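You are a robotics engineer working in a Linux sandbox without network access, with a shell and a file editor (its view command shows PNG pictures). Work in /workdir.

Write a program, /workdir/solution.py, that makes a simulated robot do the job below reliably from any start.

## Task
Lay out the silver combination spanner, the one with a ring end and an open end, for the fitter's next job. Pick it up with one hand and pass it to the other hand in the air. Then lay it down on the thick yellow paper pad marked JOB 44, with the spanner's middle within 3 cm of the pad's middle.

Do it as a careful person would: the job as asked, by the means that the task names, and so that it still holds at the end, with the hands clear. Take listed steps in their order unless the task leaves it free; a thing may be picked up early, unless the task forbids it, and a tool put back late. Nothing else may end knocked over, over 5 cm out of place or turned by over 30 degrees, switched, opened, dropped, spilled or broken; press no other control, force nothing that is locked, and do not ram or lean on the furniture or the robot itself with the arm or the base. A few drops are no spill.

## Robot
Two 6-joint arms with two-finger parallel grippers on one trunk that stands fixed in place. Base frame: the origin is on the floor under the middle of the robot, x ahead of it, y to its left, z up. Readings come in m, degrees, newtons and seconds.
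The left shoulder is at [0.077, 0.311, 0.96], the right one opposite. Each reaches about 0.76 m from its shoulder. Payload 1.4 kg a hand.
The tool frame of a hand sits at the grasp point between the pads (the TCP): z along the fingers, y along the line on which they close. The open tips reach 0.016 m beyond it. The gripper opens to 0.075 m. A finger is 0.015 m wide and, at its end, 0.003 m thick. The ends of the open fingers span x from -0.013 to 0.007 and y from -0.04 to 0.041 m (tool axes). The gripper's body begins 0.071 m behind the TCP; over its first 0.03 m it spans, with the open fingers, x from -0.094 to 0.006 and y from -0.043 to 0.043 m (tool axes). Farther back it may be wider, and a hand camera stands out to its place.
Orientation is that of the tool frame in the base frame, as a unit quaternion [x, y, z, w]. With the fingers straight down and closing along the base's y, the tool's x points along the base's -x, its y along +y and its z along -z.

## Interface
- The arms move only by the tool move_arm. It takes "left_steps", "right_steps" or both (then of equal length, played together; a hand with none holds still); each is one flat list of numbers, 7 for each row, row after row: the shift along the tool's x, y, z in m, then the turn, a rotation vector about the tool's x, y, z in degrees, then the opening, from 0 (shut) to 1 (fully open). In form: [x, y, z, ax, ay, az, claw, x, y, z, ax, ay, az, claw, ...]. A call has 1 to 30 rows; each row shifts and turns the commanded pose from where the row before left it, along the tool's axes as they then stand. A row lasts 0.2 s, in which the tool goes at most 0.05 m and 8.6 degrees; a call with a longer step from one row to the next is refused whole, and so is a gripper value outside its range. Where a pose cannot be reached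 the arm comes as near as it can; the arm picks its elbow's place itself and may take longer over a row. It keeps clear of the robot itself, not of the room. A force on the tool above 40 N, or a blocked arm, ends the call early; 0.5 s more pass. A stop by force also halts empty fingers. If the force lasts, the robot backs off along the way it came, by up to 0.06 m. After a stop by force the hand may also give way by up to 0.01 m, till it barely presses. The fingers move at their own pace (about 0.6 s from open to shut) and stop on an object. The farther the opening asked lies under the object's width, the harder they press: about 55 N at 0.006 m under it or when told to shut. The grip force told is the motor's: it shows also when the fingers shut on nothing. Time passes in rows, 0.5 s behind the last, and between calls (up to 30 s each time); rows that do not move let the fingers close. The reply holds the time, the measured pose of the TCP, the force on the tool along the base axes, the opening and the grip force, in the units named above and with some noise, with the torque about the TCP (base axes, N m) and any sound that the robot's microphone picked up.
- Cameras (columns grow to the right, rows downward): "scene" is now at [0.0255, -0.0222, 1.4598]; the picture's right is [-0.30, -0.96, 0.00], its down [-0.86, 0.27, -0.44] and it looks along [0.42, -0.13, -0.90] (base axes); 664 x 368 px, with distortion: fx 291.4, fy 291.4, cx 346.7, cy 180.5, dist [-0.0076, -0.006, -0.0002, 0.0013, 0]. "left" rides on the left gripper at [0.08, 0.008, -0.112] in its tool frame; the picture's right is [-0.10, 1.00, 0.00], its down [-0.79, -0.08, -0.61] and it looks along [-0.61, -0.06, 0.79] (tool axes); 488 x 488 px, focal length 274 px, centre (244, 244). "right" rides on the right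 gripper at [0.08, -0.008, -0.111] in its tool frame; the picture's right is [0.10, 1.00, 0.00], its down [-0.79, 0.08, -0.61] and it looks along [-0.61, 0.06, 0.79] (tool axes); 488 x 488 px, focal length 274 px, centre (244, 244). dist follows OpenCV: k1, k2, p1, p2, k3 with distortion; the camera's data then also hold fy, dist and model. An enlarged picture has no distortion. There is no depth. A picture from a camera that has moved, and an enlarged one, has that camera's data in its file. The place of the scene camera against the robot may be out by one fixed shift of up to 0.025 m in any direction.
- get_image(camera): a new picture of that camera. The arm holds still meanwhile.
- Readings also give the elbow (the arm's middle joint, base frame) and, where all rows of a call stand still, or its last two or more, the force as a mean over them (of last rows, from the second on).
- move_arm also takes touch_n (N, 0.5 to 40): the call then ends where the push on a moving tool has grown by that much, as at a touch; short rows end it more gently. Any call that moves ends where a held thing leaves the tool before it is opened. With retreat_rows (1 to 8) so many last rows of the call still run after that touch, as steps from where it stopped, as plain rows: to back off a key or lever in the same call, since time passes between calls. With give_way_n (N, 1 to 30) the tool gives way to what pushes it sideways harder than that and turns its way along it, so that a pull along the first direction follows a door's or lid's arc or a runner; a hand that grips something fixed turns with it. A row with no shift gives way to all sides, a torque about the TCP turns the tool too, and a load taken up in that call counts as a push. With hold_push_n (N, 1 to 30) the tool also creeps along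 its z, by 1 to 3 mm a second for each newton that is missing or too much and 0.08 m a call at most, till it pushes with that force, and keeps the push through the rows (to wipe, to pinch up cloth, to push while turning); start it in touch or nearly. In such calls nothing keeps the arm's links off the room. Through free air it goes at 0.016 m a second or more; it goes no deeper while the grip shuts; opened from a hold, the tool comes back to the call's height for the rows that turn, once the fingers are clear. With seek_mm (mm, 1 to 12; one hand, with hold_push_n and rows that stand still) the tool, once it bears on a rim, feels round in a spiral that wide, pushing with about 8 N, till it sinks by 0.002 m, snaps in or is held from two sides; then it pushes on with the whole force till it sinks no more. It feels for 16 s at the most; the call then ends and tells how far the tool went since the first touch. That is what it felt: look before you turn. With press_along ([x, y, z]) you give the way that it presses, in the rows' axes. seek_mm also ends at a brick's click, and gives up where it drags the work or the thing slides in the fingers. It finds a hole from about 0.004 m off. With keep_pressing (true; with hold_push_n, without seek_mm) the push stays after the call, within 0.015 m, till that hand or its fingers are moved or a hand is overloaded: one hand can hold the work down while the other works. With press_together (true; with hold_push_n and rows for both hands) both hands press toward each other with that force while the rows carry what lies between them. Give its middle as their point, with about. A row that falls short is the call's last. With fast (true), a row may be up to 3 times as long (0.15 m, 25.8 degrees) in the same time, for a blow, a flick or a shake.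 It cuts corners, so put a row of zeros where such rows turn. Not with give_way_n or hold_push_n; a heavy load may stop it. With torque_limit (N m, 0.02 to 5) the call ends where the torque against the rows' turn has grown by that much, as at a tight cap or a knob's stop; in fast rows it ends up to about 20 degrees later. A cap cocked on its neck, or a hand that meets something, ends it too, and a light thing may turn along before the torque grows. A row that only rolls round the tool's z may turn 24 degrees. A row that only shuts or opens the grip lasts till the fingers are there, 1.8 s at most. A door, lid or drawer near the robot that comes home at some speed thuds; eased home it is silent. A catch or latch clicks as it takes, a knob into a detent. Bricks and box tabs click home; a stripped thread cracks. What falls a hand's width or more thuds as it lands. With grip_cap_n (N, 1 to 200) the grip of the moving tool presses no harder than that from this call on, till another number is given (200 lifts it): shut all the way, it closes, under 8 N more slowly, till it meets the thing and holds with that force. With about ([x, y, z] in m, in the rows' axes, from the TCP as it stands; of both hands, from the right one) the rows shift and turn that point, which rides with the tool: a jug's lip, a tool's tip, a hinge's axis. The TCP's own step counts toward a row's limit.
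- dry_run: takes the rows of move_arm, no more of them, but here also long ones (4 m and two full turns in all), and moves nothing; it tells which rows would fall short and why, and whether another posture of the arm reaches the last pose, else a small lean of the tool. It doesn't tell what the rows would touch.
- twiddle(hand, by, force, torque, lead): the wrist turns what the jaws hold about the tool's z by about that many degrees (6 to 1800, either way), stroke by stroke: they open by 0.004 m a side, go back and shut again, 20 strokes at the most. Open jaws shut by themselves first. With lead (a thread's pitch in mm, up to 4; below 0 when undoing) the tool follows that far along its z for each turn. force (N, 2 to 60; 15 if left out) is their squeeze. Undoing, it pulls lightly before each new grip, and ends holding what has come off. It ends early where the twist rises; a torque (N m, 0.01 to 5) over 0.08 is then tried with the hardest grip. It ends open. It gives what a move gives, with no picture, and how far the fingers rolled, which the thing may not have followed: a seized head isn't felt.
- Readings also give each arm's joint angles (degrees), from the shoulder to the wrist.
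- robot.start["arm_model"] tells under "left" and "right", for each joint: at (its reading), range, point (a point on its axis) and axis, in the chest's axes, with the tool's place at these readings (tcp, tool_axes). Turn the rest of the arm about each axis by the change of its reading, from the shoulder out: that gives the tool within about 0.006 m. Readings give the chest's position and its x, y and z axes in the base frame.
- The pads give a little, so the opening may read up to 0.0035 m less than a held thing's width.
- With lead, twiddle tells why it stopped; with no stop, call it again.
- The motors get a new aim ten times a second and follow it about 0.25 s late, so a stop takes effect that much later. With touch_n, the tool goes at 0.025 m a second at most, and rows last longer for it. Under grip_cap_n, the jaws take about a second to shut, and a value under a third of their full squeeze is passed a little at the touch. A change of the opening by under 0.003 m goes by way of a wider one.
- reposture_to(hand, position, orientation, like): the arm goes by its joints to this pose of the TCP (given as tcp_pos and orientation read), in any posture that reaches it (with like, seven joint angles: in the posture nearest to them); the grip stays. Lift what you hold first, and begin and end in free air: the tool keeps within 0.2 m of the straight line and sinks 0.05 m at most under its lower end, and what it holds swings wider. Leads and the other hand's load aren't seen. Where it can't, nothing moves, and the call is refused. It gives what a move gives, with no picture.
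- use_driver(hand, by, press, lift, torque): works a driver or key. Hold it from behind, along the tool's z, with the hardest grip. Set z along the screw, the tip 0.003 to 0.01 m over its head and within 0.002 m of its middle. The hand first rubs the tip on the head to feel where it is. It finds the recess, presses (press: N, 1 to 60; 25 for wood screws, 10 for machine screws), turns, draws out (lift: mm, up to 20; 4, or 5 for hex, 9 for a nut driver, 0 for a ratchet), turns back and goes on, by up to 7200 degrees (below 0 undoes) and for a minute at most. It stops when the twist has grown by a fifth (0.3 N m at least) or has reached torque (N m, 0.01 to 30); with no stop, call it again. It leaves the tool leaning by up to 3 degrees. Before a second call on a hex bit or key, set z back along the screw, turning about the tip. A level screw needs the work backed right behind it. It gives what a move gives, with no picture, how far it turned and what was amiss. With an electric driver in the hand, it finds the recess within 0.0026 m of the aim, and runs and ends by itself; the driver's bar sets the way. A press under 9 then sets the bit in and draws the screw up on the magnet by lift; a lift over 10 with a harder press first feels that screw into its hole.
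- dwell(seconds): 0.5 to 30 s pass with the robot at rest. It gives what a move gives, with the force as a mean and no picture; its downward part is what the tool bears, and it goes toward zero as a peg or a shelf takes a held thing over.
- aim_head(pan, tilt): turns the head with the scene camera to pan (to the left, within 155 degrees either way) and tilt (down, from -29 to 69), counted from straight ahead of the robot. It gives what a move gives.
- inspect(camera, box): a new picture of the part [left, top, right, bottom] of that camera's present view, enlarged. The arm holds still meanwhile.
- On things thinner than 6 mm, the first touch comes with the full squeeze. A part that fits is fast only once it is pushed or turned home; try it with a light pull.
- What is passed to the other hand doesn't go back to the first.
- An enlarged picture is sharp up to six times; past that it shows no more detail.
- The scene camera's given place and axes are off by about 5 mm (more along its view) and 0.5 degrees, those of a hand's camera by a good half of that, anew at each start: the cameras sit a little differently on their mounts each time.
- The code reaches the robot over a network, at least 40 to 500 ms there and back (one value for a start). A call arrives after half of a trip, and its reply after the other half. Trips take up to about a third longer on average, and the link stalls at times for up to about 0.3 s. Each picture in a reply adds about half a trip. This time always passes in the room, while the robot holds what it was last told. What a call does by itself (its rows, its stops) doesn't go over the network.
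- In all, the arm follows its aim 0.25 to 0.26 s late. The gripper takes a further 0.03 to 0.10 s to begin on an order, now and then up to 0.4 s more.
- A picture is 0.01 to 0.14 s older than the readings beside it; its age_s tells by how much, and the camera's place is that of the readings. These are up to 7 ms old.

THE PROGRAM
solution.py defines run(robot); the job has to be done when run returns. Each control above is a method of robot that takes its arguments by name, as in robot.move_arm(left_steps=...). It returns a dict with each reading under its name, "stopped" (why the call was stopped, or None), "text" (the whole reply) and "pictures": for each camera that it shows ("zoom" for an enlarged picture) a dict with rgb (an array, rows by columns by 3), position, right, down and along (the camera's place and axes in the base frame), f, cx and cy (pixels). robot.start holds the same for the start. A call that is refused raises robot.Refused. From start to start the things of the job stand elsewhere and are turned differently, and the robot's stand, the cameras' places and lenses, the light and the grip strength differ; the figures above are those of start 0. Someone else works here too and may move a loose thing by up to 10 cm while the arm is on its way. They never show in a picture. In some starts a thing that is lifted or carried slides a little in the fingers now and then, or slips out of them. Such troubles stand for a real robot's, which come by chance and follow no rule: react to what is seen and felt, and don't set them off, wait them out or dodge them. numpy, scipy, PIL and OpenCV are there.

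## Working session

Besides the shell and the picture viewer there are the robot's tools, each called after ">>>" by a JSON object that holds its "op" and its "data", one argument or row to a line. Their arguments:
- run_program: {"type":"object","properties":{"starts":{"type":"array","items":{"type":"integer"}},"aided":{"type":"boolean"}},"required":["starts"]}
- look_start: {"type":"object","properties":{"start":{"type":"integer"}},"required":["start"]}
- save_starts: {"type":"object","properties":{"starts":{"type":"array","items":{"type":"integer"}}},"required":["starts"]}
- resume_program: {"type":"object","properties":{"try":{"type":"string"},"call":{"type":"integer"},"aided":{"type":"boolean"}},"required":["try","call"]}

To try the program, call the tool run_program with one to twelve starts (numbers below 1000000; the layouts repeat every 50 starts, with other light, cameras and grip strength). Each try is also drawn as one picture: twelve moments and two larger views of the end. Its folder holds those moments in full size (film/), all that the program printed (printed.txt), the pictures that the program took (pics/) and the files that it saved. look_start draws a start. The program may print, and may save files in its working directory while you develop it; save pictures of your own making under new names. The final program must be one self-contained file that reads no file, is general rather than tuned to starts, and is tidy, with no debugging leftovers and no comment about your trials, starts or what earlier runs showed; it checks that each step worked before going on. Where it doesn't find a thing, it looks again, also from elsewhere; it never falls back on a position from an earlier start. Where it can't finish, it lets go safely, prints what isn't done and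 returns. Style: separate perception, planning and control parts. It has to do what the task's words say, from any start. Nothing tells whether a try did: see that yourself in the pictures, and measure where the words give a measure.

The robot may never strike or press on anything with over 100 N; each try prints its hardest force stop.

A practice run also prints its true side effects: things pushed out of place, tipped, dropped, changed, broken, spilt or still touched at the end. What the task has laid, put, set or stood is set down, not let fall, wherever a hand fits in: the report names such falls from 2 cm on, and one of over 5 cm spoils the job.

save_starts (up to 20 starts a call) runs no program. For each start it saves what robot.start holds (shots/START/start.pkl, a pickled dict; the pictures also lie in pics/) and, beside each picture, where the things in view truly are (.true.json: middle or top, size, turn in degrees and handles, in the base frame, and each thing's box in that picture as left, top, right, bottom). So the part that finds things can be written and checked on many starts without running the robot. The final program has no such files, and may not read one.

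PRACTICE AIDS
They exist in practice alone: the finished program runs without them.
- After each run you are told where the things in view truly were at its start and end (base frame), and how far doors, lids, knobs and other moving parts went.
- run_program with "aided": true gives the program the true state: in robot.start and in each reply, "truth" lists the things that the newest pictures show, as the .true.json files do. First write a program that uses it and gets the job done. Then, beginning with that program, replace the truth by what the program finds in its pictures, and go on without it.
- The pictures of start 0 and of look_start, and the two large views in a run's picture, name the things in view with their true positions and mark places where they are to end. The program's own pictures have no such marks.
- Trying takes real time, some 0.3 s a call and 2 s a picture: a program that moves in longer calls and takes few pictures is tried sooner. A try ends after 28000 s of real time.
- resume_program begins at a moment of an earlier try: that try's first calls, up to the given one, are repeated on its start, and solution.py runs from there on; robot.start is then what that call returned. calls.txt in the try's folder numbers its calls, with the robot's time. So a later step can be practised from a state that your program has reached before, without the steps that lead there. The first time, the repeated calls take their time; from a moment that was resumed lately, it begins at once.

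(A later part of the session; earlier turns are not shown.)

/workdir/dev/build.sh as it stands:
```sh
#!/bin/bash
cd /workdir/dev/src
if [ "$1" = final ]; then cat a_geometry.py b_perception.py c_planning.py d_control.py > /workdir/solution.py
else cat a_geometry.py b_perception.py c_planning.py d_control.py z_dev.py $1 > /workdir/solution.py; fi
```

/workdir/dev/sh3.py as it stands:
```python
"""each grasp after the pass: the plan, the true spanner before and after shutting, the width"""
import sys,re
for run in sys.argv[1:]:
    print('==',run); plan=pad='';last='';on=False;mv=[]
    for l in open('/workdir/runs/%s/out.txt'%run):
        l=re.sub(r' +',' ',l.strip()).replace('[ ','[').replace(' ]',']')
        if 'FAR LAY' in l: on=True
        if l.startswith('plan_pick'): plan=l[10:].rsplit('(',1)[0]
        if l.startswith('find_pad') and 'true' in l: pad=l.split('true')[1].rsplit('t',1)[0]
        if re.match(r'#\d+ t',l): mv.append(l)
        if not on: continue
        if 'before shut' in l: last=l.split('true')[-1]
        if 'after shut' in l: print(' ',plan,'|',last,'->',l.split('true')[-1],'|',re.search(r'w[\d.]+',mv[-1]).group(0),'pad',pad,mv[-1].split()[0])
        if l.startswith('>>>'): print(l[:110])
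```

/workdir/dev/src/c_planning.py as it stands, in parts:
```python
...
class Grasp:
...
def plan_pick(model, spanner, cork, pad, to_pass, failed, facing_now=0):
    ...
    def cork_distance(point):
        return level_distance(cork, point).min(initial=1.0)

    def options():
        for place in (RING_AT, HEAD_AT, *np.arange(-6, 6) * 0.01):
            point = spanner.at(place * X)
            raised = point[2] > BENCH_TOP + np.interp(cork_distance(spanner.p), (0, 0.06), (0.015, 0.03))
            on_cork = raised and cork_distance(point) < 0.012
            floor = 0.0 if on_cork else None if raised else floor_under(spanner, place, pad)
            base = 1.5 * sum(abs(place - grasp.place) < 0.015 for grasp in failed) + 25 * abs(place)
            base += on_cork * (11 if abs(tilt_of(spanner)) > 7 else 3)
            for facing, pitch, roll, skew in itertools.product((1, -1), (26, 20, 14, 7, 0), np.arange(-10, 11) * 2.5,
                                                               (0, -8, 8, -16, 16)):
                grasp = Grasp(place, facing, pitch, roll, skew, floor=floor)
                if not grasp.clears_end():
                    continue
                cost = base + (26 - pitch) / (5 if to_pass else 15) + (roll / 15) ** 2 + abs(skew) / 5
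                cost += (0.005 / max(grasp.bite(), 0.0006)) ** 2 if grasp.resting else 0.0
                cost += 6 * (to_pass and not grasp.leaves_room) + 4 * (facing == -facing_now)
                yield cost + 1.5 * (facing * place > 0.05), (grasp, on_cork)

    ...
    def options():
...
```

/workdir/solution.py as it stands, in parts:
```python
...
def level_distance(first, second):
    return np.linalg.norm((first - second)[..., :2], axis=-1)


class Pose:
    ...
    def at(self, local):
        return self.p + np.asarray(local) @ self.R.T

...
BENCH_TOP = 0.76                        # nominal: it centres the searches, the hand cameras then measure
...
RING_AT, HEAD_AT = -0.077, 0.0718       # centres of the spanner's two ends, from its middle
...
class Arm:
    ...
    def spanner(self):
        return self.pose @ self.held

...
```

```bash
cd /workdir; python3 dev/sh3.py 030_start3 030_start10 030_start18 030_start25 030_start28 030_start37; grep -n -A200 "FAR LAY" runs/030_start3/out.txt | cut -c1-210 | sed 's/  */ /g' | head -90
```

```text
== 030_start3
>>> FAR LAY 0.035
>>> Setback: the right arm's move ended early: stopped in row 4 (right hand): the held thing left the tool; th
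>>> The spanner left the right fingers about 5 cm above the pad's level.
  place 0.040 f-1 p26 r17.5 sk8 rest1  |  [0.71 -0.256 0.77] y-125 t178 ->  [0.721 -0.259 0.77] y-119 t177 | w0.0001 pad  [0.654 -0.258 0.764] y13  #64
>>> Setback: the right fingers did not shut on the spanner's sides.
  place 0.020 f-1 p20 r25.0 sk-16 rest0  |  [0.722 -0.257 0.77] y-104 t172 ->  [0.739 -0.262 0.764] y-110 t179 | w0.0000 pad  [0.655 -0.256 0.764] y13  #88
>>> Setback: the right fingers did not shut on the spanner's sides.
>>> Setback: the right hand can't reach the spanner.
>>> Setback: the right hand can't reach the spanner.
>>> Setback: the right hand can't reach the spanner.
>>> Not done: the spanner is not known to lie on the middle of the pad.
== 030_start10
>>> FAR LAY 0.035
  place 0.072 f-1 p20 r17.5 sk0 rest1  |  [0.708 -0.102 0.77] y-106 t2 ->  [0.711 -0.102 0.77] y-105 t2 | w0.0283 pad  [0.681 -0.1 0.764] y-3  #54
  place 0.072 f-1 p26 r7.5 sk0 rest1  |  [0.686 -0.095 0.77] y-109 t2 ->  [0.687 -0.094 0.77] y-111 t1 | w0.0290 pad  [0.681 -0.1 0.764] y-3  #84
>>> FAR LAY 0.045
  place 0.072 f-1 p26 r17.5 sk0 rest1  |  [0.728 -0.098 0.77] y-109 t2 ->  [0.73 -0.098 0.771] y-108 t3 | w0.0280 pad  [0.681 -0.1 0.764] y-3  #113
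  place 0.072 f-1 p26 r12.5 sk0 rest1  |  [0.691 -0.097 0.77] y-105 t2 ->  [0.694 -0.097 0.77] y-104 t2 | w0.0288 pad  [0.681 -0.1 0.764] y-3  #146
>>> FAR LAY 0.03
  place 0.072 f-1 p26 r17.5 sk0 rest1  |  [0.715 -0.096 0.77] y-105 t2 ->  [0.717 -0.096 0.77] y-104 t2 | w0.0284 pad  [0.681 -0.1 0.764] y-3  #176
>>> The spanner's middle lies 0.4 cm from the pad's.
>>> Done: the spanner was passed from the left hand to the right and lies on the pad.
== 030_start18
>>> FAR LAY 0.035
  place 0.072 f-1 p26 r15.0 sk-8 rest1  |  [0.698 -0.084 0.77] y-102 t2 ->  [0.715 -0.089 0.776] y-111 t75 | w0.0048 pad  [0.666 -0.08 0.764] y161  #53
>>> Setback: the right fingers did not shut on the spanner's sides.
  place 0.072 f-1 p20 r7.5 sk0 rest1  |  [0.672 -0.099 0.77] y-107 t2 ->  [0.672 -0.098 0.77] y-106 t2 | w0.0290 pad  [0.666 -0.08 0.764] y161  #78
  place 0.072 f-1 p20 r12.5 sk0 rest1  |  [0.669 -0.076 0.77] y-102 t2 ->  [0.672 -0.076 0.77] y-100 t2 | w0.0289 pad  [0.666 -0.08 0.764] y161  #107
>>> FAR LAY 0.045
  place 0.072 f-1 p14 r25.0 sk0 rest1  |  [0.714 -0.073 0.77] y-104 t0 ->  [0.719 -0.072 0.775] y-106 t64 | w0.0051 pad  [0.666 -0.08 0.764] y161  #139
>>> Setback: the right fingers did not shut on the spanner's sides.
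  place 0.072 f-1 p20 r15.0 sk0 rest1  |  [0.682 -0.087 0.77] y-102 t2 ->  [0.685 -0.086 0.771] y-99 t2 | w0.0286 pad  [0.666 -0.078 0.764] y161  #162
  place 0.072 f-1 p20 r12.5 sk0 rest1  |  [0.672 -0.073 0.77] y-101 t2 ->  [0.674 -0.073 0.77] y-99 t2 | w0.0286 pad  [0.666 -0.078 0.764] y161  #189
>>> FAR LAY 0.03
  place 0.072 f-1 p26 r17.5 sk-8 rest1  |  [0.702 -0.073 0.77] y-99 t2 ->  [0.705 -0.073 0.771] y-96 t2 | w0.0284 pad  [0.666 -0.078 0.764] y161  #217
>>> The spanner's middle lies 0.9 cm from the pad's.
>>> Done: the spanner was passed from the left hand to the right and lies on the pad.
== 030_start25
>>> FAR LAY 0.035
  place 0.072 f-1 p20 r15.0 sk-8 rest1  |  [0.71 -0.184 0.77] y-105 t2 ->  [0.747 -0.194 0.774] y-115 t64 | w0.0048 pad  [0.677 -0.182 0.764] y-172  #55
>>> Setback: the right fingers did not shut on the spanner's sides.
  place 0.072 f-1 p20 r2.5 sk8 rest1  |  [0.694 -0.202 0.77] y-126 t2 ->  [0.694 -0.202 0.77] y-128 t2 | w0.0288 pad  [0.652 -0.194 0.764] y-167  #74
  place 0.040 f-1 p20 r0.0 sk8 rest1  |  [0.664 -0.187 0.77] y-121 t2 ->  [0.662 -0.181 0.77] y-115 t1 | w0.0152 pad  [0.656 -0.187 0.764] y-168  #100
>>> FAR LAY 0.045
  place 0.072 f-1 p20 r12.5 sk0 rest1  |  [0.707 -0.168 0.77] y-112 t2 ->  [0.703 -0.163 0.775] y-114 t72 | w0.0050 pad  [0.66 -0.183 0.764] y-168  #138
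>>> Setback: the right fingers did not shut on the spanner's sides.
  place 0.072 f-1 p20 r2.5 sk8 rest1  |  [0.679 -0.177 0.77] y-120 t2 ->  [0.679 -0.176 0.77] y-121 t2 | w0.0287 pad  [0.662 -0.177 0.764] y-169  #161
  place 0.040 f-1 p26 r0.0 sk8 rest1  |  [0.673 -0.167 0.77] y-120 t2 ->  [0.671 -0.165 0.77] y-115 t2 | w0.0148 pad  [0.663 -0.173 0.764] y-171  #189
>>> FAR LAY 0.03
  place 0.072 f-1 p14 r12.5 sk0 rest1  |  [0.699 -0.162 0.77] y-110 t2 ->  [0.701 -0.162 0.77] y-111 t1 | w0.0284 pad  [0.665 -0.169 0.764] y-171  #217
>>> The spanner's middle lies 0.7 cm from the pad's.
>>> Done: the spanner was passed from the left hand to the right and lies on the pad.
== 030_start28
>>> FAR LAY 0.035
  place 0.072 f-1 p26 r17.5 sk0 rest1  |  [0.688 -0.049 0.77] y-99 t2 ->  [0.691 -0.05 0.774] y-100 t69 | w0.0050 pad  [0.656 -0.048 0.764] y-23  #57
>>> Setback: the right fingers did not shut on the spanner's sides.
  place 0.072 f-1 p26 r7.5 sk0 rest1  |  [0.655 -0.063 0.77] y-102 t2 ->  [0.658 -0.062 0.77] y-100 t1 | w0.0288 pad  [0.656 -0.048 0.764] y-23  #84
  place 0.072 f-1 p26 r10.0 sk0 rest1  |  [0.657 -0.042 0.77] y-100 t2 ->  [0.659 -0.042 0.77] y-97 t1 | w0.0285 pad  [0.656 -0.048 0.764] y-23  #114
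>>> FAR LAY 0.045
  place 0.072 f-1 p26 r20.0 sk-8 rest1  |  [0.707 -0.04 0.77] y-97 t0 ->  [0.721 -0.041 0.775] y-108 t67 | w0.0051 pad  [0.658 -0.045 0.764] y-21  #143
>>> Setback: the right fingers did not shut on the spanner's sides.
  place 0.072 f-1 p26 r12.5 sk8 rest1  |  [0.688 -0.057 0.77] y-109 t2 ->  [0.689 -0.057 0.77] y-109 t2 | w0.0291 pad  [0.649 -0.041 0.764] y-25  #169
  place 0.072 f-1 p26 r7.5 sk8 rest1  |  [0.652 -0.033 0.77] y-107 t2 ->  [0.652 -0.033 0.77] y-107 t2 | w0.0292 pad  [0.649 -0.041 0.764] y-25  #199
>>> FAR LAY 0.03
  place 0.072 f-1 p26 r12.5 sk8 rest1  |  [0.682 -0.035 0.77] y-110 t2 ->  [0.683 -0.034 0.77] y-111 t2 | w0.0285 pad  [0.649 -0.041 0.764] y-25  #232
>>> The spanner's middle lies 0.4 cm from the pad's.
>>> Done: the spanner was passed from the left hand to the right and lies on the pad.
== 030_start37
>>> FAR LAY 0.035
  place 0.072 f-1 p26 r15.0 sk0 rest1  |  [0.683 -0.089 0.77] y-103 t2 ->  [0.684 -0.089 0.77] y-103 t2 | w0.0290 pad  [0.647 -0.088 0.764] y-30  #60
  place 0.072 f-1 p26 r2.5 sk0 rest1  |  [0.653 -0.079 0.77] y-107 t2 ->  [0.656 -0.078 0.77] y-108 t1 | w0.0288 pad  [0.648 -0.086 0.764] y-30  #92
>>> FAR LAY 0.045
  place 0.072 f-1 p26 r15.0 sk0 rest1  |  [0.697 -0.081 0.77] y-105 t0 ->  [0.701 -0.08 0.77] y-106 t1 | w0.0290 pad  [0.651 -0.081 0.764] y-29  #118
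  place 0.072 f-1 p26 r7.5 sk8 rest1  |  [0.662 -0.072 0.77] y-108 t2 ->  [0.662 -0.072 0.771] y-108 t2 | w0.0293 pad  [0.654 -0.08 0.764] y-27  #148
>>> FAR LAY 0.03
  place 0.072 f-1 p26 r12.5 sk8 rest1  |  [0.688 -0.074 0.77] y-112 t0 ->  [0.69 -0.073 0.77] y-111 t0 | w0.0291 pad  [0.654 -0.08 0.764] y-27  #176
>>> Setback: the right arm's move ended early: out of reach.
  place 0.072 f-1 p26 r5.0 sk8 rest1  |  [0.664 -0.071 0.77] y-113 t2 ->  [0.664 -0.07 0.77] y-113 t2 | w0.0286 pad  [0.661 -0.074 0.764] y-25  #206
>>> The spanner's middle lies 0.3 cm from the pad's.
>>> Done: the spanner was passed from the left hand to the right and lies on the pad.
68:>>> FAR LAY 0.035
69-#43 t84.4 right rows4 [ 0.681 -0.265 0.824] w0.0000 F [-2. 0. 0.] [ -6. 71. 0. 39. 47. 69. 107.] stopped in row 4 (right hand): the held thing left the tool; the commanded pose is now the measured o
70->>> Setback: the right arm's move ended early: stopped in row 4 (right hand): the held thing left the tool; the commanded pose is now the measured one.
71->>> The spanner left the right fingers about 5 cm above the pad's level.
72-#44 t85.6 right rows2 [ 0.682 -0.265 0.827] w0.0150 F [ 4. -0. 0.] [ -6. 71. 0. 39. 47. 69. 107.] 
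73-#45 t87.2 right rows5 [ 0.674 -0.264 0.858] w0.0150 F [-0. -0. -2.] [ -6. 67. 0. 39. 52. 69. 107.] 
74-#46 t92.0 right rows21 [ 0.271 -0.449 0.978] w0.0746 F [ 3. -1. 2.] [-31. 5. 0. 100. 75. 90. -30.] 
75-#47 inspect {'camera': 'scene', 'box': [218, 104, 497, 259]}
76- find_pad [ 0.669 -0.267 0.77 ] y13.4 t1.0 up1.00 whole1 shown f1.00 l1.00 r1.00 t1.00 sup f0.88 l1.00 r0.82 t0.99 | true [ 0.654 -0.258 0.764] y13 t0 (1.0s)
77-#48 inspect {'camera': 'scene', 'box': [363, 121, 474, 183]}
78- find_spanner [ 0.718 -0.266 0.778] y-129.5 t-0.5 up-1.00 whole1 shown h1.00 r1.00 s1.00 sup h0.80 r0.68 s0.93 | true [ 0.707 -0.258 0.77 ] y-130 t178 (1.1s)
79- find_cork 455 [0.65 0.096 0.79 ] (0.1s)
80- plan_pick place 0.040 f-1 p26 r10.0 sk8 rest1 (1.1s)
81-#49 t112.0 right rows21 [ 0.675 -0.274 0.878] w0.0746 F [-9. 1. -2.] [ -6. 62. 0. 44. 49. 70. 107.] 
82-#50 get_image {'camera': 'right'}
83- find_spanner [ 0.721 -0.262 0.788] y-125.3 t-5.1 up-1.00 whole1 shown h1.00 r1.00 s1.00 sup h0.75 r0.84 s1.00 | true [ 0.707 -0.258 0.77 ] y-130 t178 (2.4s)
84- find_cork 0 | true [0.63 0.1 0.775] y-90 t0 (0.0s)
85- find_pad [ 0.67 -0.263 0.781] y16.4 t3.6 up1.00 whole1 shown f0.89 l0.25 r1.00 t1.00 sup f0.80 l1.00 r0.75 t1.00 | true [ 0.654 -0.258 0.764] y13 t0 (0.5s)
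86- plan_pick place 0.040 f-1 p26 r17.5 sk8 rest1 (1.4s)
87-#51 t118.1 right rows5 [ 0.688 -0.289 0.833] w0.0355 F [0. 1. 2.] [ -8. 67. 0. 46. 41. 71. 110.] 
88-#52 get_image {'camera': 'right'}
89- track_spanner [ 0.716 -0.264 0.788] y-127.3 t-0.1 up-1.00 | true [ 0.707 -0.258 0.77 ] y-130 t178 (0.4s)
90-#53 t119.8 right rows2 [ 0.69 -0.294 0.827] w0.0355 F [ 2. -0. 1.] [ -8. 68. 0. 46. 40. 72. 111.] 
91-#54 t121.0 right rows3 [ 0.688 -0.299 0.818] w0.0355 F [-7. 2. 1.] [ -8. 68. 0. 47. 39. 72. 111.] 
92-#55 t122.6 right rows5 [ 0.692 -0.3 0.801] w0.0355 F [-4. 1. 2.] [ -8. 70. 0. 47. 36. 71. 112.] 
93-#56 t123.6 right rows2 [ 0.693 -0.3 0.801] w0.0355 F [-5. 1. 4.] [ -8. 70. 0. 47. 36. 71. 112.] 
94- touched: aim [ 0.688 -0.299 0.792] at [ 0.693 -0.3 0.801]
95-#57 t125.4 right rows6 [ 0.678 -0.293 0.821] w0.0355 F [ 8. -2. -2.] [ -8. 65. 0. 53. 37. 72. 112.] 
96-#58 get_image {'camera': 'right'}
97- track_spanner [ 0.713 -0.259 0.789] y-122.1 t-0.1 up-1.00 | true [ 0.708 -0.257 0.77 ] y-125 t178 (0.6s)
98-#59 t127.2 right rows2 [ 0.684 -0.291 0.825] w0.0355 F [-18. 3. -0.] [ -8. 69. 0. 43. 44. 70. 107.] 
99-#60 t128.4 right rows3 [ 0.688 -0.294 0.819] w0.0355 F [-10. 2. 0.] [ -8. 72. 0. 40. 44. 70. 106.] 
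100-#61 t130.2 right rows5 [ 0.691 -0.294 0.801] w0.0355 F [-10. 1. 3.] [ -8. 74. 0. 40. 41. 69. 106.] 
101-#62 t131.2 right rows2 [ 0.692 -0.294 0.8 ] w0.0355 F [-7. 2. 3.] [ -8. 74. 0. 40. 41. 69. 106.] 
102- touched: aim [ 0.685 -0.294 0.792] at [ 0.692 -0.294 0.8 ]
103-#63 get_image {'camera': 'right'}
104- true before shut | true [ 0.71 -0.256 0.77 ] y-125 t178
105-#64 t133.6 right rows7 [ 0.695 -0.294 0.8 ] w0.0001 F [-8. 2. 2.] [ -9. 74. 0. 41. 39. 68. 105.] 
106-#65 get_image {'camera': 'right'}
107- true after shut | true [ 0.721 -0.259 0.77 ] y-119 t177
108->>> Setback: the right fingers did not shut on the spanner's sides.
109-#66 t134.9 right rows2 [ 0.694 -0.294 0.799] w0.0153 F [-9. 2. 3.] [ -9. 74. 0. 40. 40. 68. 105.] 
110-#67 t137.3 right rows9 [ 0.681 -0.293 0.862] w0.0153 F [-5. 0. -1.] [ -9. 69. 0. 36. 52. 68. 105.] 
111-#68 t142.2 right rows21 [ 0.275 -0.451 0.979] w0.0752 F [ 2. -1. 0.] [-30. 6. 0. 98. 76. 90. -30.] 
112-#69 inspect {'camera': 'scene', 'box': [218, 104, 497, 259]}
113- find_pad [ 0.67 -0.265 0.77 ] y13.0 t0.8 up1.00 whole1 shown f1.00 l1.00 r1.00 t1.00 sup f0.86 l1.00 r0.86 t0.99 | true [ 0.655 -0.256 0.764] y13 t0 (1.2s)
114-#70 inspect {'camera': 'scene', 'box': [364, 119, 474, 180]}
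115- find_spanner [ 0.726 -0.266 0.781] y-106.6 t-2.1 up-1.00 whole1 shown h1.00 r1.00 s1.00 sup h0.76 r0.63 s0.93 | true [ 0.719 -0.259 0.77 ] y-109 t178 (1.2s)
116- find_cork 454 [0.65 0.096 0.79 ] (0.1s)
117- plan_pick place 0.072 f-1 p26 r17.5 sk-16 rest1 (1.4s)
118-#71 t163.8 right rows21 [ 0.687 -0.278 0.874] w0.0752 F [-6. 1. -2.] [ -6. 64. 0. 42. 47. 72. 108.] 
119-#72 get_image {'camera': 'right'}
120- find_spanner [ 0.732 -0.264 0.791] y-103.9 t-3.6 up-1.00 whole1 shown h1.00 r1.00 s1.00 sup h0.70 r0.84 s1.00 | true [ 0.719 -0.259 0.77 ] y-109 t178 (3.0s)
121- find_cork 0 | true [0.63 0.1 0.775] y-90 t0 (0.0s)
122- find_pad [ 0.671 -0.262 0.781] y16.1 t2.4 up1.00 whole1 shown f0.75 l0.39 r1.00 t1.00 sup f0.73 l1.00 r0.88 t1.00 | true [ 0.655 -0.256 0.764] y13 t0 (0.8s)
123- plan_pick place 0.020 f-1 p20 r25.0 sk-16 rest0 (1.6s)
124-#73 t171.0 right rows5 [ 0.715 -0.28 0.833] w0.0351 F [ 2. -0. 2.] [ -4. 68. 0. 44. 36. 82. 114.] 
125-#74 get_image {'camera': 'right'}
126- track_spanner [ 0.727 -0.261 0.791] y-105.4 t-0.1 up-1.00 | true [ 0.719 -0.259 0.77 ] y-109 t178 (0.6s)
127-#75 t173.0 right rows3 [ 0.716 -0.282 0.815] w0.0351 F [-4. 1. 1.] [ -4. 70. 0. 44. 35. 83. 115.] 
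128-#76 t174.4 right rows4 [ 0.723 -0.282 0.809] w0.0351 F [-11. 1. 2.] [ -4. 71. 0. 43. 33. 83. 115.] 
129-#77 t175.6 right rows3 [ 0.724 -0.282 0.808] w0.0351 F [ 6. -0. 3.] [ -4. 72. 0. 42. 33. 83. 115.] 
130-#78 t176.6 right rows2 [ 0.724 -0.282 0.806] w0.0349 F [-1. -1. 3.] [ -4. 73. 0. 41. 34. 83. 115.] 
131-#79 t177.6 right rows2 [ 0.724 -0.282 0.806] w0.0349 F [-6. 0. 3.] [ -4. 73. 0. 41. 34. 83. 115.] 
132-#80 t179.5 right rows6 [ 0.702 -0.275 0.82 ] w0.0351 F [ 3. -1. -0.] [ -3. 66. 0. 51. 33. 83. 116.] 
133-#81 get_image {'camera': 'right'}
134- track_spanner [ 0.724 -0.26 0.791] y-100.8 t-0.0 up-1.00 | true [ 0.718 -0.257 0.77 ] y-105 t172 (0.6s)
135-#82 t181.4 right rows3 [ 0.71 -0.274 0.816] w0.0351 F [-11. 1. 1.] [ -4. 69. 0. 46. 34. 81. 112.] 
136-#83 t182.8 right rows4 [ 0.716 -0.278 0.806] w0.0351 F [-9. 1. 3.] [ -4. 72. 0. 43. 33. 80. 111.] 
137-#84 t184.0 right rows3 [ 0.717 -0.278 0.805] w0.0349 F [-0. 1. 3.] [ -4. 73. 0. 41. 35. 80. 111.] 
138-#85 t185.0 right rows2 [ 0.717 -0.278 0.805] w0.0349 F [-5. 0. 3.] [ -4. 73. 0. 41. 35. 80. 111.] 
139-#86 t186.0 right rows2 [ 0.717 -0.277 0.805] w0.0349 F [10. -1. 3.] [ -4. 73. 0. 41. 34. 80. 111.] 
140-#87 get_image {'camera': 'right'}
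141- true before shut | true [ 0.722 -0.257 0.77 ] y-104 t172
142-#88 t188.4 right rows7 [ 0.713 -0.278 0.799] w0.0000 F [ 3. -0. 2.] [ -4. 72. 0. 43. 34. 81. 111.] 
143-#89 get_image {'camera': 'right'}
144- true after shut | true [ 0.739 -0.262 0.764] y-110 t179
145->>> Setback: the right fingers did not shut on the spanner's sides.
146-#90 t190.0 right rows2 [ 0.717 -0.279 0.801] w0.0148 F [-3. 1. 2.] [ -4. 72. 0. 43. 33. 81. 111.] 
147-#91 t192.4 right rows9 [ 0.698 -0.277 0.853] w0.0149 F [-2. 1. -2.] [ -4. 67. 0. 39. 47. 81. 111.] 
148-#92 t197.2 right rows21 [ 0.273 -0.449 0.979] w0.0747 F [ 4. -2. 1.] [-30. 6. 0. 99. 76. 90. -30.] 
149-#93 inspect {'camera': 'scene', 'box': [218, 104, 497, 259]}
150- find_pad [ 0.659 -0.257 0.77 ] y12.5 t1.0 up1.00 whole1 shown f1.00 l1.00 r1.00 t1.00 sup f0.99 l1.00 r1.00 t0.99 | true [ 0.644 -0.249 0.764] y13 t0 (1.1s)
151-#94 inspect {'camera': 'scene', 'box': [364, 117, 473, 177]}
152- find_spanner [ 0.745 -0.268 0.776] y-107.4 t-3.2 up-1.00 whole1 shown h1.00 r1.00 s1.00 sup h0.74 r0.78 s0.85 | true [ 0.739 -0.262 0.764] y-110 t179 (1.1s)
153- find_cork 456 [0.65 0.096 0.79 ] (0.1s)
154- plan_pick place 0.072 f-1 p20 r25.0 sk-16 rest1 (2.2s)
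155-#95 t218.1 right rows21 [ 0.706 -0.262 0.87 ] w0.0747 F [10. -1. 0.] [ -2. 65. 0. 41. 43. 81. 111.] 
156-#96 get_image {'camera': 'right'}
157- find_spanner [ 0.754 -0.263 0.789] y-105.1 t-3.3 up-1.00 whole1 shown h1.00 r1.00 s1.00 sup h0.65 r0.78 s1.00 | true [ 0.739 -0.262 0.764] y-110 t179 (2.4s)
```

```bash
cd /workdir; python3 - <<'E'
p='dev/src/c_planning.py'; s=open(p).read()
old='''    def options():
        for place in (RING_AT, HEAD_AT, *np.arange(-6, 6) * 0.01):
            point = spanner.at(place * X)
            raised = point[2] > BENCH_TOP + np.interp(cork_distance(spanner.p), (0, 0.06), (0.015, 0.03))
'''
new='''    def options():
        by_pad = level_distance(spanner.p, pad.p) < 0.1
        raised_from = BENCH_TOP + np.interp(cork_distance(spanner.p), (0, 0.06), (0.015, 0.045 if by_pad else 0.03))
        for place in (RING_AT, HEAD_AT, *np.arange(-6, 6) * 0.01):
            point = spanner.at(place * X)
            raised = point[2] > raised_from
'''
assert old in s
s=s.replace(old,new); open(p,'w').write(s)
E
dev/build.sh; python3 -c "import ast;ast.parse(open('solution.py').read())"; awk 'length>120' dev/src/[abcd]_*.py
```

```text
(no output)
```

>>> {"op": "run_program", "data": {
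  "starts": [303,304,310,318,319,325,328,330,333,336,337,339]
}}

```text
start 303: the program ran to its end; ended at 104 s after 46 calls; force stops 0; side effects: none; picture: runs/031_start303/film.png
truly, at the start (base frame, m): spanner middle [0.63, 0.1, 0.792], turned -90.0 degrees; job card pad middle [0.654, -0.258, 0.764], turned 13.0 degrees; nut driver middle [0.6, 0.323, 0.775], turned -90.0 degrees
truly, at the end (base frame, m): spanner middle [0.665, -0.259, 0.77], turned -116.0 degrees; job card pad middle [0.655, -0.253, 0.764], turned 13.0 degrees; nut driver middle [0.6, 0.323, 0.775], turned -90.0 degrees; sponge middle [0.55, 0.72, 0.776]
truly, parts that move: gauge slider slides from 0 (shut) to 98 (open) mm: 0 at the start, 0 to 0 on the way, 0 at the end; bend key slides from 0 (shut) to 5 (open) mm: -0 at the start, -0 to -0 on the way, -0 at the end; control switch turns from -45 (shut) to 45 (open) degrees: 45 at the start, 45 to 45 on the way, 45 at the end
The spanner's middle lies 1.0 cm from the pad's.
Done: the spanner was passed from the left hand to the right and lies on the pad.

start 304: the program ran to its end; ended at 112 s after 39 calls; force stops 0; side effects: none; picture: runs/031_start304/film.png
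truly, at the start (base frame, m): spanner middle [0.58, 0.1, 0.792], turned -90.0 degrees; job card pad middle [0.671, -0.022, 0.764], turned 90.0 degrees; sanding block middle [0.58, 0.1, 0.775], turned -90.0 degrees; nut driver middle [0.55, 0.445, 0.775], turned -90.0 degrees
truly, at the end (base frame, m): spanner middle [0.675, -0.011, 0.77], turned -92.0 degrees; job card pad middle [0.67, -0.019, 0.764], turned 91.0 degrees; nut driver middle [0.55, 0.445, 0.775], turned -90.0 degrees; sponge middle [0.5, 0.72, 0.776]
truly, parts that move: gauge slider slides from 0 (shut) to 98 (open) mm: 0 at the start, 0 to 0 on the way, 0 at the end; other half of the number four blank turns from 0 (shut) to 90 (open) degrees: -0 at the start, -0 to -0 on the way, -0 at the end; other half of the number five blank turns from 0 (shut) to 90 (open) degrees: -0 at the start, -0 to -0 on the way, -0 at the end
The spanner's middle lies 0.9 cm from the pad's.
Done: the spanner was passed from the left hand to the right and lies on the pad.

start 310: the program ran to its end; ended at 113 s after 44 calls; force stops 0; side effects: none; picture: runs/031_start310/film.png
truly, at the start (base frame, m): spanner middle [0.63, 0.1, 0.792], turned -90.0 degrees; job card pad middle [0.683, -0.104, 0.764], turned -4.0 degrees; nut driver middle [0.6, 0.45, 0.775], turned -90.0 degrees; sponge middle [0.55, 0.72, 0.776]; sanding block middle [0.63, 0.1, 0.775], turned -90.0 degrees
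truly, at the end (base frame, m): spanner middle [0.689, -0.101, 0.77], turned -98.0 degrees; job card pad middle [0.682, -0.099, 0.764], turned -4.0 degrees; nut driver middle [0.6, 0.45, 0.775], turned -90.0 degrees; sponge middle [0.55, 0.72, 0.776]
truly, parts that move: gauge slider slides from 0 (shut) to 98 (open) mm: 0 at the start, 0 to 0 on the way, 0 at the end
The spanner's middle lies 0.6 cm from the pad's.
Done: the spanner was passed from the left hand to the right and lies on the pad.

start 318: the program ran to its end; ended at 104 s after 43 calls; force stops 0; side effects: none; picture: runs/031_start318/film.png
truly, at the start (base frame, m): spanner middle [0.58, 0.05, 0.792], turned -90.0 degrees; job card pad middle [0.669, -0.084, 0.764], turned 161.0 degrees; sanding block middle [0.58, 0.05, 0.775], turned -90.0 degrees; nut driver middle [0.622, 0.33, 0.775], turned -90.0 degrees
truly, at the end (base frame, m): spanner middle [0.675, -0.081, 0.77], turned -96.0 degrees; job card pad middle [0.667, -0.079, 0.764], turned 161.0 degrees; sponge middle [0.5, 0.67, 0.776]; nut driver middle [0.622, 0.33, 0.775], turned -90.0 degrees
truly, parts that move: gauge slider slides from 0 (shut) to 98 (open) mm: 0 at the start, 0 to 0 on the way, 0 at the end; parts scale tare button slides from 0 (shut) to 2 (open) mm: -0 at the start, -0 to -0 on the way, -0 at the end; other half of the number five blank turns from 0 (shut) to 90 (open) degrees: -0 at the start, -0 to -0 on the way, -0 at the end; other half of the number four blank turns from 0 (shut) to 90 (open) degrees: -0 at the start, -0 to -0 on the way, -0 at the end
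The spanner's middle lies 0.9 cm from the pad's.
Done: the spanner was passed from the left hand to the right and lies on the pad.

start 319: the program ran to its end; ended at 173 s after 68 calls; force stops 0; side effects: none; picture: runs/031_start319/film.png
truly, at the start (base frame, m): spanner middle [0.63, 0.1, 0.792], turned -90.0 degrees; job card pad middle [0.696, -0.196, 0.764], turned -90.0 degrees; nut driver middle [0.6, 0.412, 0.775], turned -90.0 degrees; sponge middle [0.55, 0.72, 0.776]; sanding block middle [0.63, 0.1, 0.775], turned -90.0 degrees
truly, at the end (base frame, m): spanner middle [0.697, -0.193, 0.772], turned -108.0 degrees; job card pad middle [0.694, -0.192, 0.764], turned -89.0 degrees; nut driver middle [0.6, 0.412, 0.775], turned -90.0 degrees; sponge middle [0.55, 0.72, 0.776]
truly, parts that move: gauge slider slides from 0 (shut) to 98 (open) mm: 0 at the start, 0 to 0 on the way, 0 at the end; parts scale tare button slides from 0 (shut) to 2 (open) mm: -0 at the start, -0 to -0 on the way, -0 at the end
Setback: the left arm's move ended early: stopped in row 2 (right hand): the held thing left the tool; the commanded pose is now the measured one.
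The spanner's middle lies 0.3 cm from the pad's.
Done: the spanner was passed from the left hand to the right and lies on the pad.

start 325: the program ran to its end; ended at 100 s after 42 calls; force stops 0; side effects: none; picture: runs/031_start325/film.png
truly, at the start (base frame, m): spanner middle [0.63, 0.1, 0.792], turned -90.0 degrees; job card pad middle [0.676, -0.187, 0.764], turned -172.0 degrees; sanding block middle [0.63, 0.1, 0.775], turned -90.0 degrees
truly, at the end (base frame, m): spanner middle [0.676, -0.184, 0.77], turned -106.0 degrees; job card pad middle [0.674, -0.182, 0.764], turned -172.0 degrees; sponge middle [0.55, 0.72, 0.776]
truly, parts that move: gauge slider slides from 0 (shut) to 98 (open) mm: 0 at the start, 0 to 0 on the way, 0 at the end; parts scale tare button slides from 0 (shut) to 2 (open) mm: -0 at the start, -0 to -0 on the way, -0 at the end
The spanner's middle lies 0.3 cm from the pad's.
Done: the spanner was passed from the left hand to the right and lies on the pad.

start 328: the program ran to its end; ended at 115 s after 45 calls; force stops 0; side effects: none; picture: runs/031_start328/film.png
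truly, at the start (base frame, m): spanner middle [0.63, 0.15, 0.792], turned -90.0 degrees; job card pad middle [0.656, -0.051, 0.764], turned -23.0 degrees; sanding block middle [0.63, 0.15, 0.775], turned -90.0 degrees
truly, at the end (base frame, m): spanner middle [0.656, -0.052, 0.77], turned -99.0 degrees; job card pad middle [0.645, -0.052, 0.764], turned -24.0 degrees
truly, parts that move: gauge slider slides from 0 (shut) to 98 (open) mm: 0 at the start, 0 to 0 on the way, 0 at the end
The spanner's middle lies 0.9 cm from the pad's.
Done: the spanner was passed from the left hand to the right and lies on the pad.

start 330: the program ran to its end; ended at 109 s after 45 calls; force stops 0; side effects: none; picture: runs/031_start330/film.png
truly, at the start (base frame, m): spanner middle [0.58, 0.15, 0.792], turned -90.0 degrees; job card pad middle [0.654, -0.047, 0.764], turned -21.0 degrees; nut driver middle [0.508, 0.43, 0.775], turned -90.0 degrees; sponge middle [0.5, 0.77, 0.776]; sanding block middle [0.58, 0.15, 0.775], turned -90.0 degrees
truly, at the end (base frame, m): spanner middle [0.657, -0.044, 0.77], turned -95.0 degrees; job card pad middle [0.652, -0.043, 0.764], turned -20.0 degrees; nut driver middle [0.508, 0.43, 0.775], turned -90.0 degrees; sponge middle [0.5, 0.77, 0.776]
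truly, parts that move: gauge slider slides from 0 (shut) to 98 (open) mm: 0 at the start, 0 to 0 on the way, 0 at the end; other half of the number five blank turns from 0 (shut) to 90 (open) degrees: -0 at the start, -0 to -0 on the way, -0 at the end
The spanner's middle lies 0.4 cm from the pad's.
Done: the spanner was passed from the left hand to the right and lies on the pad.

start 333: the program ran to its end; ended at 118 s after 43 calls; force stops 0; side effects: none; picture: runs/031_start333/film.png
truly, at the start (base frame, m): spanner middle [0.58, 0.1, 0.792], turned -90.0 degrees; job card pad middle [0.46, -0.113, 0.764], turned 81.0 degrees; sanding block middle [0.58, 0.1, 0.775], turned -90.0 degrees
truly, at the end (base frame, m): spanner middle [0.464, -0.106, 0.771], turned -95.0 degrees; job card pad middle [0.458, -0.106, 0.764], turned 80.0 degrees; nut driver middle [0.589, 0.38, 0.775], turned -90.0 degrees; sponge middle [0.5, 0.72, 0.776]
truly, parts that move: gauge slider slides from 0 (shut) to 98 (open) mm: 0 at the start, 0 to 0 on the way, 0 at the end
The spanner's middle lies 0.5 cm from the pad's.
Done: the spanner was passed from the left hand to the right and lies on the pad.

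start 336: the program ran to its end; ended at 107 s after 38 calls; force stops 0; side effects: none; picture: runs/031_start336/film.png
truly, at the start (base frame, m): spanner middle [0.58, 0.1, 0.792], turned -90.0 degrees; job card pad middle [0.593, -0.051, 0.764], turned 173.0 degrees; sanding block middle [0.58, 0.1, 0.775], turned -90.0 degrees; nut driver middle [0.55, 0.448, 0.775], turned -90.0 degrees; channel bracket middle [0.77, 0.26, 0.775], turned -93.0 degrees
truly, at the end (base frame, m): spanner middle [0.59, -0.05, 0.77], turned -90.0 degrees; job card pad middle [0.592, -0.048, 0.764], turned 173.0 degrees; nut driver middle [0.55, 0.448, 0.775], turned -90.0 degrees; sponge middle [0.5, 0.72, 0.776]
truly, parts that move: gauge slider slides from 0 (shut) to 98 (open) mm: 0 at the start, 0 to 0 on the way, 0 at the end
The spanner's middle lies 0.6 cm from the pad's.
Done: the spanner was passed from the left hand to the right and lies on the pad.

start 337: the program ran to its end; ended at 104 s after 42 calls; force stops 0; side effects: none; picture: runs/031_start337/film.png
truly, at the start (base frame, m): spanner middle [0.58, 0.1, 0.792], turned -90.0 degrees; job card pad middle [0.649, -0.092, 0.764], turned -31.0 degrees; sanding block middle [0.58, 0.1, 0.775], turned -90.0 degrees; sponge middle [0.5, 0.72, 0.776]
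truly, at the end (base frame, m): spanner middle [0.656, -0.088, 0.77], turned -101.0 degrees; job card pad middle [0.646, -0.087, 0.764], turned -31.0 degrees; sponge middle [0.5, 0.72, 0.776]
truly, parts that move: gauge slider slides from 0 (shut) to 98 (open) mm: 0 at the start, 0 to 0 on the way, 0 at the end; other half of the number five blank turns from 0 (shut) to 90 (open) degrees: -0 at the start, -0 to -0 on the way, -0 at the end
The spanner's middle lies 0.8 cm from the pad's.
Done: the spanner was passed from the left hand to the right and lies on the pad.

start 339: the program ran to its end; ended at 105 s after 38 calls; force stops 0; side effects: none; picture: runs/031_start339/film.png
truly, at the start (base frame, m): spanner middle [0.58, 0.15, 0.792], turned -90.0 degrees; job card pad middle [0.481, -0.101, 0.764], turned -141.0 degrees; sanding block middle [0.58, 0.15, 0.775], turned -90.0 degrees; nut driver middle [0.462, 0.43, 0.775], turned -90.0 degrees
truly, at the end (base frame, m): spanner middle [0.48, -0.094, 0.77], turned -94.0 degrees; job card pad middle [0.479, -0.094, 0.764], turned -140.0 degrees; nut driver middle [0.462, 0.43, 0.775], turned -90.0 degrees; sponge middle [0.5, 0.77, 0.776]
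truly, parts that move: gauge slider slides from 0 (shut) to 98 (open) mm: 0 at the start, 0 to 0 on the way, 0 at the end; parts scale tare button slides from 0 (shut) to 2 (open) mm: -0 at the start, -0 to -0 on the way, -0 at the end
The spanner's middle lies 0.1 cm from the pad's.
Done: the spanner was passed from the left hand to the right and lies on the pad.
```

```bash
cd /workdir; cut -c1-230 runs/031_start319/out.txt | sed 's/  */ /g' | sed -n 22,110p; cat runs/031_start319/printed.txt
```

```text
#13 t35.9 left rows7 [0.63 0.181 0.798] w0.0196 F [-8. -1. -0.] [ 1. 76. 0. 35. 57. 64. 90.] 
#14 t37.6 left rows5 [0.619 0.183 0.83 ] w0.0196 F [ 7. -0. -2.] [ 0. 70. 0. 39. 60. 64. 90.] 
 plan_take place 0.010 f-1 p26 r0.0 sk0 rest0 (0.0s)
 plan_offer [ 0.55 -0.06 0.84] y-90.0 t-0.0 up1.00 (0.1s)
#15 t41.1 left rows14 [0.548 0.021 0.828] w0.0196 F [-4. 2. -2.] [ 19. 65. 0. 48. 60. 66. 111.] 
#16 t45.4 right rows18 [ 0.483 -0.111 0.913] w0.0749 F [-5. -0. -0.] [ 10. 38. 0. 78. 60. 64. 102.] 
#17 t47.2 right rows6 [ 0.549 -0.082 0.899] w0.0749 F [-8. -1. -0.] [ 12. 57. 0. 47. 70. 64. 104.] 
#18 get_image {'camera': 'right'}
 find_spanner [ 0.547 -0.055 0.817] y-88.1 t-0.7 up1.00 whole1 shown h1.00 r1.00 s1.00 sup h0.62 r0.73 s0.97 (2.2s)
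 plan_take place 0.010 f-1 p26 r0.0 sk0 rest0 (0.0s)
#19 t51.2 right rows4 [ 0.55 -0.07 0.865] w0.0401 F [ 1. -1. 2.] [ 13. 59. 0. 51. 64. 64. 103.] 
#20 t52.4 right rows3 [ 0.551 -0.07 0.847] w0.0401 F [-0. 0. 1.] [ 13. 60. 0. 53. 60. 64. 103.] 
#21 t54.1 right rows5 [ 0.547 -0.07 0.821] w0.0401 F [-2. 1. 1.] [ 14. 62. 0. 55. 57. 65. 103.] 
#22 t56.6 right rows8 [ 0.549 -0.07 0.819] w0.0155 F [-7. -1. 0.] [ 14. 62. 0. 55. 57. 65. 103.] 
#23 t57.7 left rows2 [0.547 0.022 0.829] w0.0398 F [-1. -1. -0.] [ 19. 65. 0. 47. 61. 66. 112.] stopped in row 2 (right hand): the held thing left the tool; the commanded pose is now the measured one 
>>> Setback: the left arm's move ended early: stopped in row 2 (right hand): the held thing left the tool; the commanded pose is now the measured one.
#24 t59.0 right rows2 [ 0.547 -0.07 0.818] w0.0152 F [-4. -1. 0.] [ 14. 62. 0. 55. 58. 65. 103.] 
#25 t60.8 right rows6 [ 0.543 -0.071 0.855] w0.0152 F [ 1. -1. -2.] [ 14. 60. 0. 51. 65. 65. 103.] 
#26 t65.1 right rows18 [ 0.274 -0.451 0.98 ] w0.0747 F [ 2. -1. 0.] [-30. 6. 0. 99. 76. 90. -31.] 
#27 t66.8 left rows5 [0.545 0.022 0.855] w0.0398 F [ 1. -0. -0.] [ 19. 65. 0. 42. 68. 66. 112.] 
#28 t71.4 left rows20 [0.273 0.469 0.977] w0.0751 F [ 1. 0. -0.] [-34. 8. 0. 97. 75. 89. -34.] 
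#29 inspect {'camera': 'scene', 'box': [195, 92, 526, 275]}
 find_pad [ 0.695 -0.19 0.779] y-89.7 t0.7 up1.00 whole1 shown f1.00 l1.00 r1.00 t1.00 sup f1.00 l1.00 r0.99 t1.00 (1.3s)
#30 inspect {'camera': 'scene', 'box': [289, 158, 438, 241]}
 find_spanner [ 0.52 -0.047 0.787] y-76.7 t-4.3 up1.00 whole1 shown h1.00 r1.00 s1.00 sup h0.71 r0.90 s0.70 (1.3s)
 find_cork 476 [0.634 0.108 0.79 ] (0.1s)
 plan_pick place -0.077 f1 p26 r0.0 sk-16 rest1 (0.5s)
#31 t92.6 left rows22 [ 0.52 -0.024 0.882] w0.0751 F [-7. 3. -1.] [ 24. 61. 0. 42. 68. 66. 114.] 
#32 get_image {'camera': 'left'}
 find_spanner [ 0.528 -0.053 0.772] y-79.7 t-4.6 up1.00 whole1 shown h1.00 r1.00 s1.00 sup h0.91 r0.79 s1.00 (2.2s)
 find_cork 0 (0.0s)
 find_pad [ 0.693 -0.198 0.769] y-89.9 t0.2 up1.00 whole1 shown f0.58 l0.86 r0.00 t0.00 sup f1.00 l1.00 r0.00 t0.00 (0.5s)
 plan_pick place -0.077 f1 p26 r0.0 sk-8 rest1 (0.3s)
#33 t98.0 left rows7 [0.512 0.021 0.802] w0.0410 F [ 6. -2. -2.] [ 20. 55. 0. 73. 42. 66. 115.] 
#34 get_image {'camera': 'left'}
 track_spanner [ 0.53 -0.05 0.772] y-79.8 t-0.0 up1.00 (0.7s)
#35 t100.1 left rows2 [0.514 0.025 0.801] w0.0410 F [-1. 1. -1.] [ 20. 55. 0. 73. 42. 66. 114.] 
#36 t101.1 left rows2 [0.518 0.025 0.803] w0.0410 F [-2. 0. 0.] [ 20. 56. 0. 73. 41. 66. 114.] 
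#37 t102.8 left rows5 [0.522 0.024 0.785] w0.0410 F [-2. 0. 2.] [ 20. 58. 0. 73. 38. 66. 114.] 
#38 t103.9 left rows2 [0.522 0.024 0.781] w0.0410 F [ 0. -1. 2.] [ 20. 58. 0. 73. 37. 66. 114.] 
#39 t104.9 left rows2 [0.522 0.024 0.78 ] w0.0410 F [-2. 0. 4.] [ 20. 58. 0. 73. 37. 66. 114.] 
#40 t106.0 left rows2 [0.521 0.024 0.779] w0.0411 F [-3. 1. 7.] [ 20. 58. 0. 73. 36. 65. 114.] 
#41 t108.3 left rows7 [0.522 0.022 0.779] w0.0180 F [-2. 2. 5.] [ 19. 59. 0. 74. 36. 64. 114.] 
#42 t110.8 left rows9 [0.513 0.03 0.832] w0.0180 F [ 4. -2. -2.] [ 19. 52. 0. 71. 48. 66. 114.] 
#43 t111.8 left rows2 [0.512 0.03 0.844] w0.0180 F [ 0. -0. -3.] [ 19. 51. 0. 70. 49. 66. 114.] 
 plan_take place 0.005 f-1 p26 r0.0 sk0 rest0 (0.0s)
 plan_offer [ 0.53 -0.06 0.84] y-90.0 t-0.0 up1.00 (0.1s)
#44 t113.2 left rows3 [0.528 0.016 0.847] w0.0180 F [-10. 3. -1.] [ 19. 63. 0. 48. 63. 63. 102.] 
#45 t117.3 right rows17 [ 0.463 -0.114 0.926] w0.0747 F [-5. -0. -1.] [ 10. 31. 0. 86. 58. 64. 100.] 
#46 t119.1 right rows6 [ 0.529 -0.083 0.913] w0.0747 F [-5. -1. 0.] [ 12. 49. 0. 59. 65. 64. 103.] 
#47 get_image {'camera': 'right'}
 find_spanner [ 0.515 -0.06 0.825] y-97.0 t-2.9 up1.00 whole1 shown h1.00 r1.00 s1.00 sup h0.60 r0.83 s0.97 (2.7s)
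 plan_take place 0.005 f-1 p26 r0.0 sk0 rest0 (0.0s)
#48 t123.8 right rows5 [ 0.514 -0.069 0.862] w0.0399 F [6. 1. 0.] [ 15. 45. 0. 78. 47. 66. 114.] 
#49 t125.1 right rows3 [ 0.516 -0.069 0.855] w0.0399 F [ 0. -0. 2.] [ 15. 45. 0. 80. 44. 66. 114.] 
#50 t126.8 right rows5 [ 0.515 -0.07 0.831] w0.0399 F [-0. -2. 2.] [ 15. 47. 0. 81. 41. 66. 114.] 
#51 t129.3 right rows8 [ 0.514 -0.069 0.831] w0.0135 F [-4. -1. 2.] [ 15. 47. 0. 81. 41. 66. 114.] 
#52 t130.6 left rows2 [0.529 0.015 0.847] w0.0379 F [-7. 2. 0.] [ 19. 63. 0. 48. 63. 63. 102.] 
#53 t132.2 left rows5 [0.526 0.056 0.864] w0.0379 F [ 8. -2. -0.] [15. 59. 0. 52. 66. 62. 97.] 
#54 t136.7 left rows19 [0.274 0.47 0.978] w0.0752 F [4. 1. 1.] [-34. 8. 0. 97. 75. 90. -34.] 
 plan_lay [ 0.687 -0.196 0.776] y-110.0 t0.0 up0.96 tcp [ 0.682 -0.204 0.782] (0.4s)
#55 t141.0 right rows16 [ 0.681 -0.202 0.826] w0.0135 F [-2. 1. -0.] [ 0. 71. 0. 38. 48. 71. 110.] 
#56 get_image {'camera': 'right'}
 track_spanner [ 0.687 -0.192 0.821] y-110.6 t-0.1 up0.96 (0.3s)
 find_pad [ 0.698 -0.197 0.765] y-88.3 t0.1 up1.00 whole1 shown f0.59 l0.83 r0.00 t0.34 sup f1.00 l1.00 r0.00 t1.00 (0.5s)
 plan_lay [ 0.692 -0.194 0.773] y-110.0 t0.0 up0.96 tcp [ 0.686 -0.204 0.778] (0.3s)
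#57 t143.7 right rows3 [ 0.684 -0.202 0.81 ] w0.0135 F [-13. 0. 2.] [ 0. 75. 0. 33. 48. 71. 109.] 
#58 t145.2 right rows3 [ 0.686 -0.203 0.799] w0.0135 F [-8. 0. 1.] [ 0. 76. 0. 34. 46. 71. 110.] 
#59 t146.7 right rows4 [ 0.69 -0.203 0.786] w0.0135 F [4. 0. 2.] [ 0. 78. 0. 35. 43. 71. 110.] 
#60 t147.7 right rows2 [ 0.692 -0.202 0.786] w0.0135 F [4. 0. 2.] [ 0. 78. 0. 35. 42. 71. 110.] 
#61 t148.8 right rows2 [ 0.693 -0.203 0.785] w0.0135 F [-5. 0. 3.] [ 0. 78. 0. 35. 42. 70. 110.] 
#62 t149.9 right rows2 [ 0.696 -0.202 0.785] w0.0135 F [-3. 0. 4.] [ 0. 78. 0. 35. 40. 70. 110.] 
#63 get_image {'camera': 'right'}
 track_spanner [ 0.701 -0.192 0.78 ] y-109.6 t-1.7 up0.95 (0.4s)
 find_pad [ 0.705 -0.194 0.764] y-87.5 t0.5 up1.00 whole1 shown f0.56 l0.78 r0.00 t0.56 sup f1.00 l1.00 r0.00 t1.00 (0.6s)
#64 t152.9 right rows2 [ 0.698 -0.2 0.788] w0.0254 F [4. 0. 0.] [ 0. 78. 0. 36. 39. 70. 110.] 
#65 t155.6 right rows10 [ 0.677 -0.203 0.855] w0.0254 F [-1. 0. -2.] [ 0. 69. 0. 36. 52. 70. 110.] 
#66 t160.2 right rows20 [ 0.274 -0.451 0.979] w0.0744 F [ 3. -1. 1.] [-31. 6. 0. 99. 76. 89. -31.] 
#67 inspect {'camera': 'scene', 'box': [195, 92, 526, 275]}
 find_pad [ 0.693 -0.187 0.778] y-89.0 t1.0 up1.00 whole1 shown f1.00 l1.00 r1.00 t1.00 sup f1.00 l0.88 r0.73 t0.93 (1.0s)
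#68 inspect {'camera': 'scene', 'box': [342, 115, 475, 189]}
 find_spanner [ 0.69 -0.187 0.787] y-106.4 t-2.9 up1.00 whole1 shown h1.00 r1.00 s1.00 sup h0.66 r0.81 s0.87 (1.5s)
 find_cork 458 [0.638 0.108 0.79 ] (0.1s)
>>> The spanner's middle lies 0.3 cm from the pad's.
>>> Done: the spanner was passed from the left hand to the right and lies on the pad.
Setback: the left arm's move ended early: stopped in row 2 (right hand): the held thing left the tool; the commanded pose is now the measured one.
The spanner's middle lies 0.3 cm from the pad's.
Done: the spanner was passed from the left hand to the right and lies on the pad.
```

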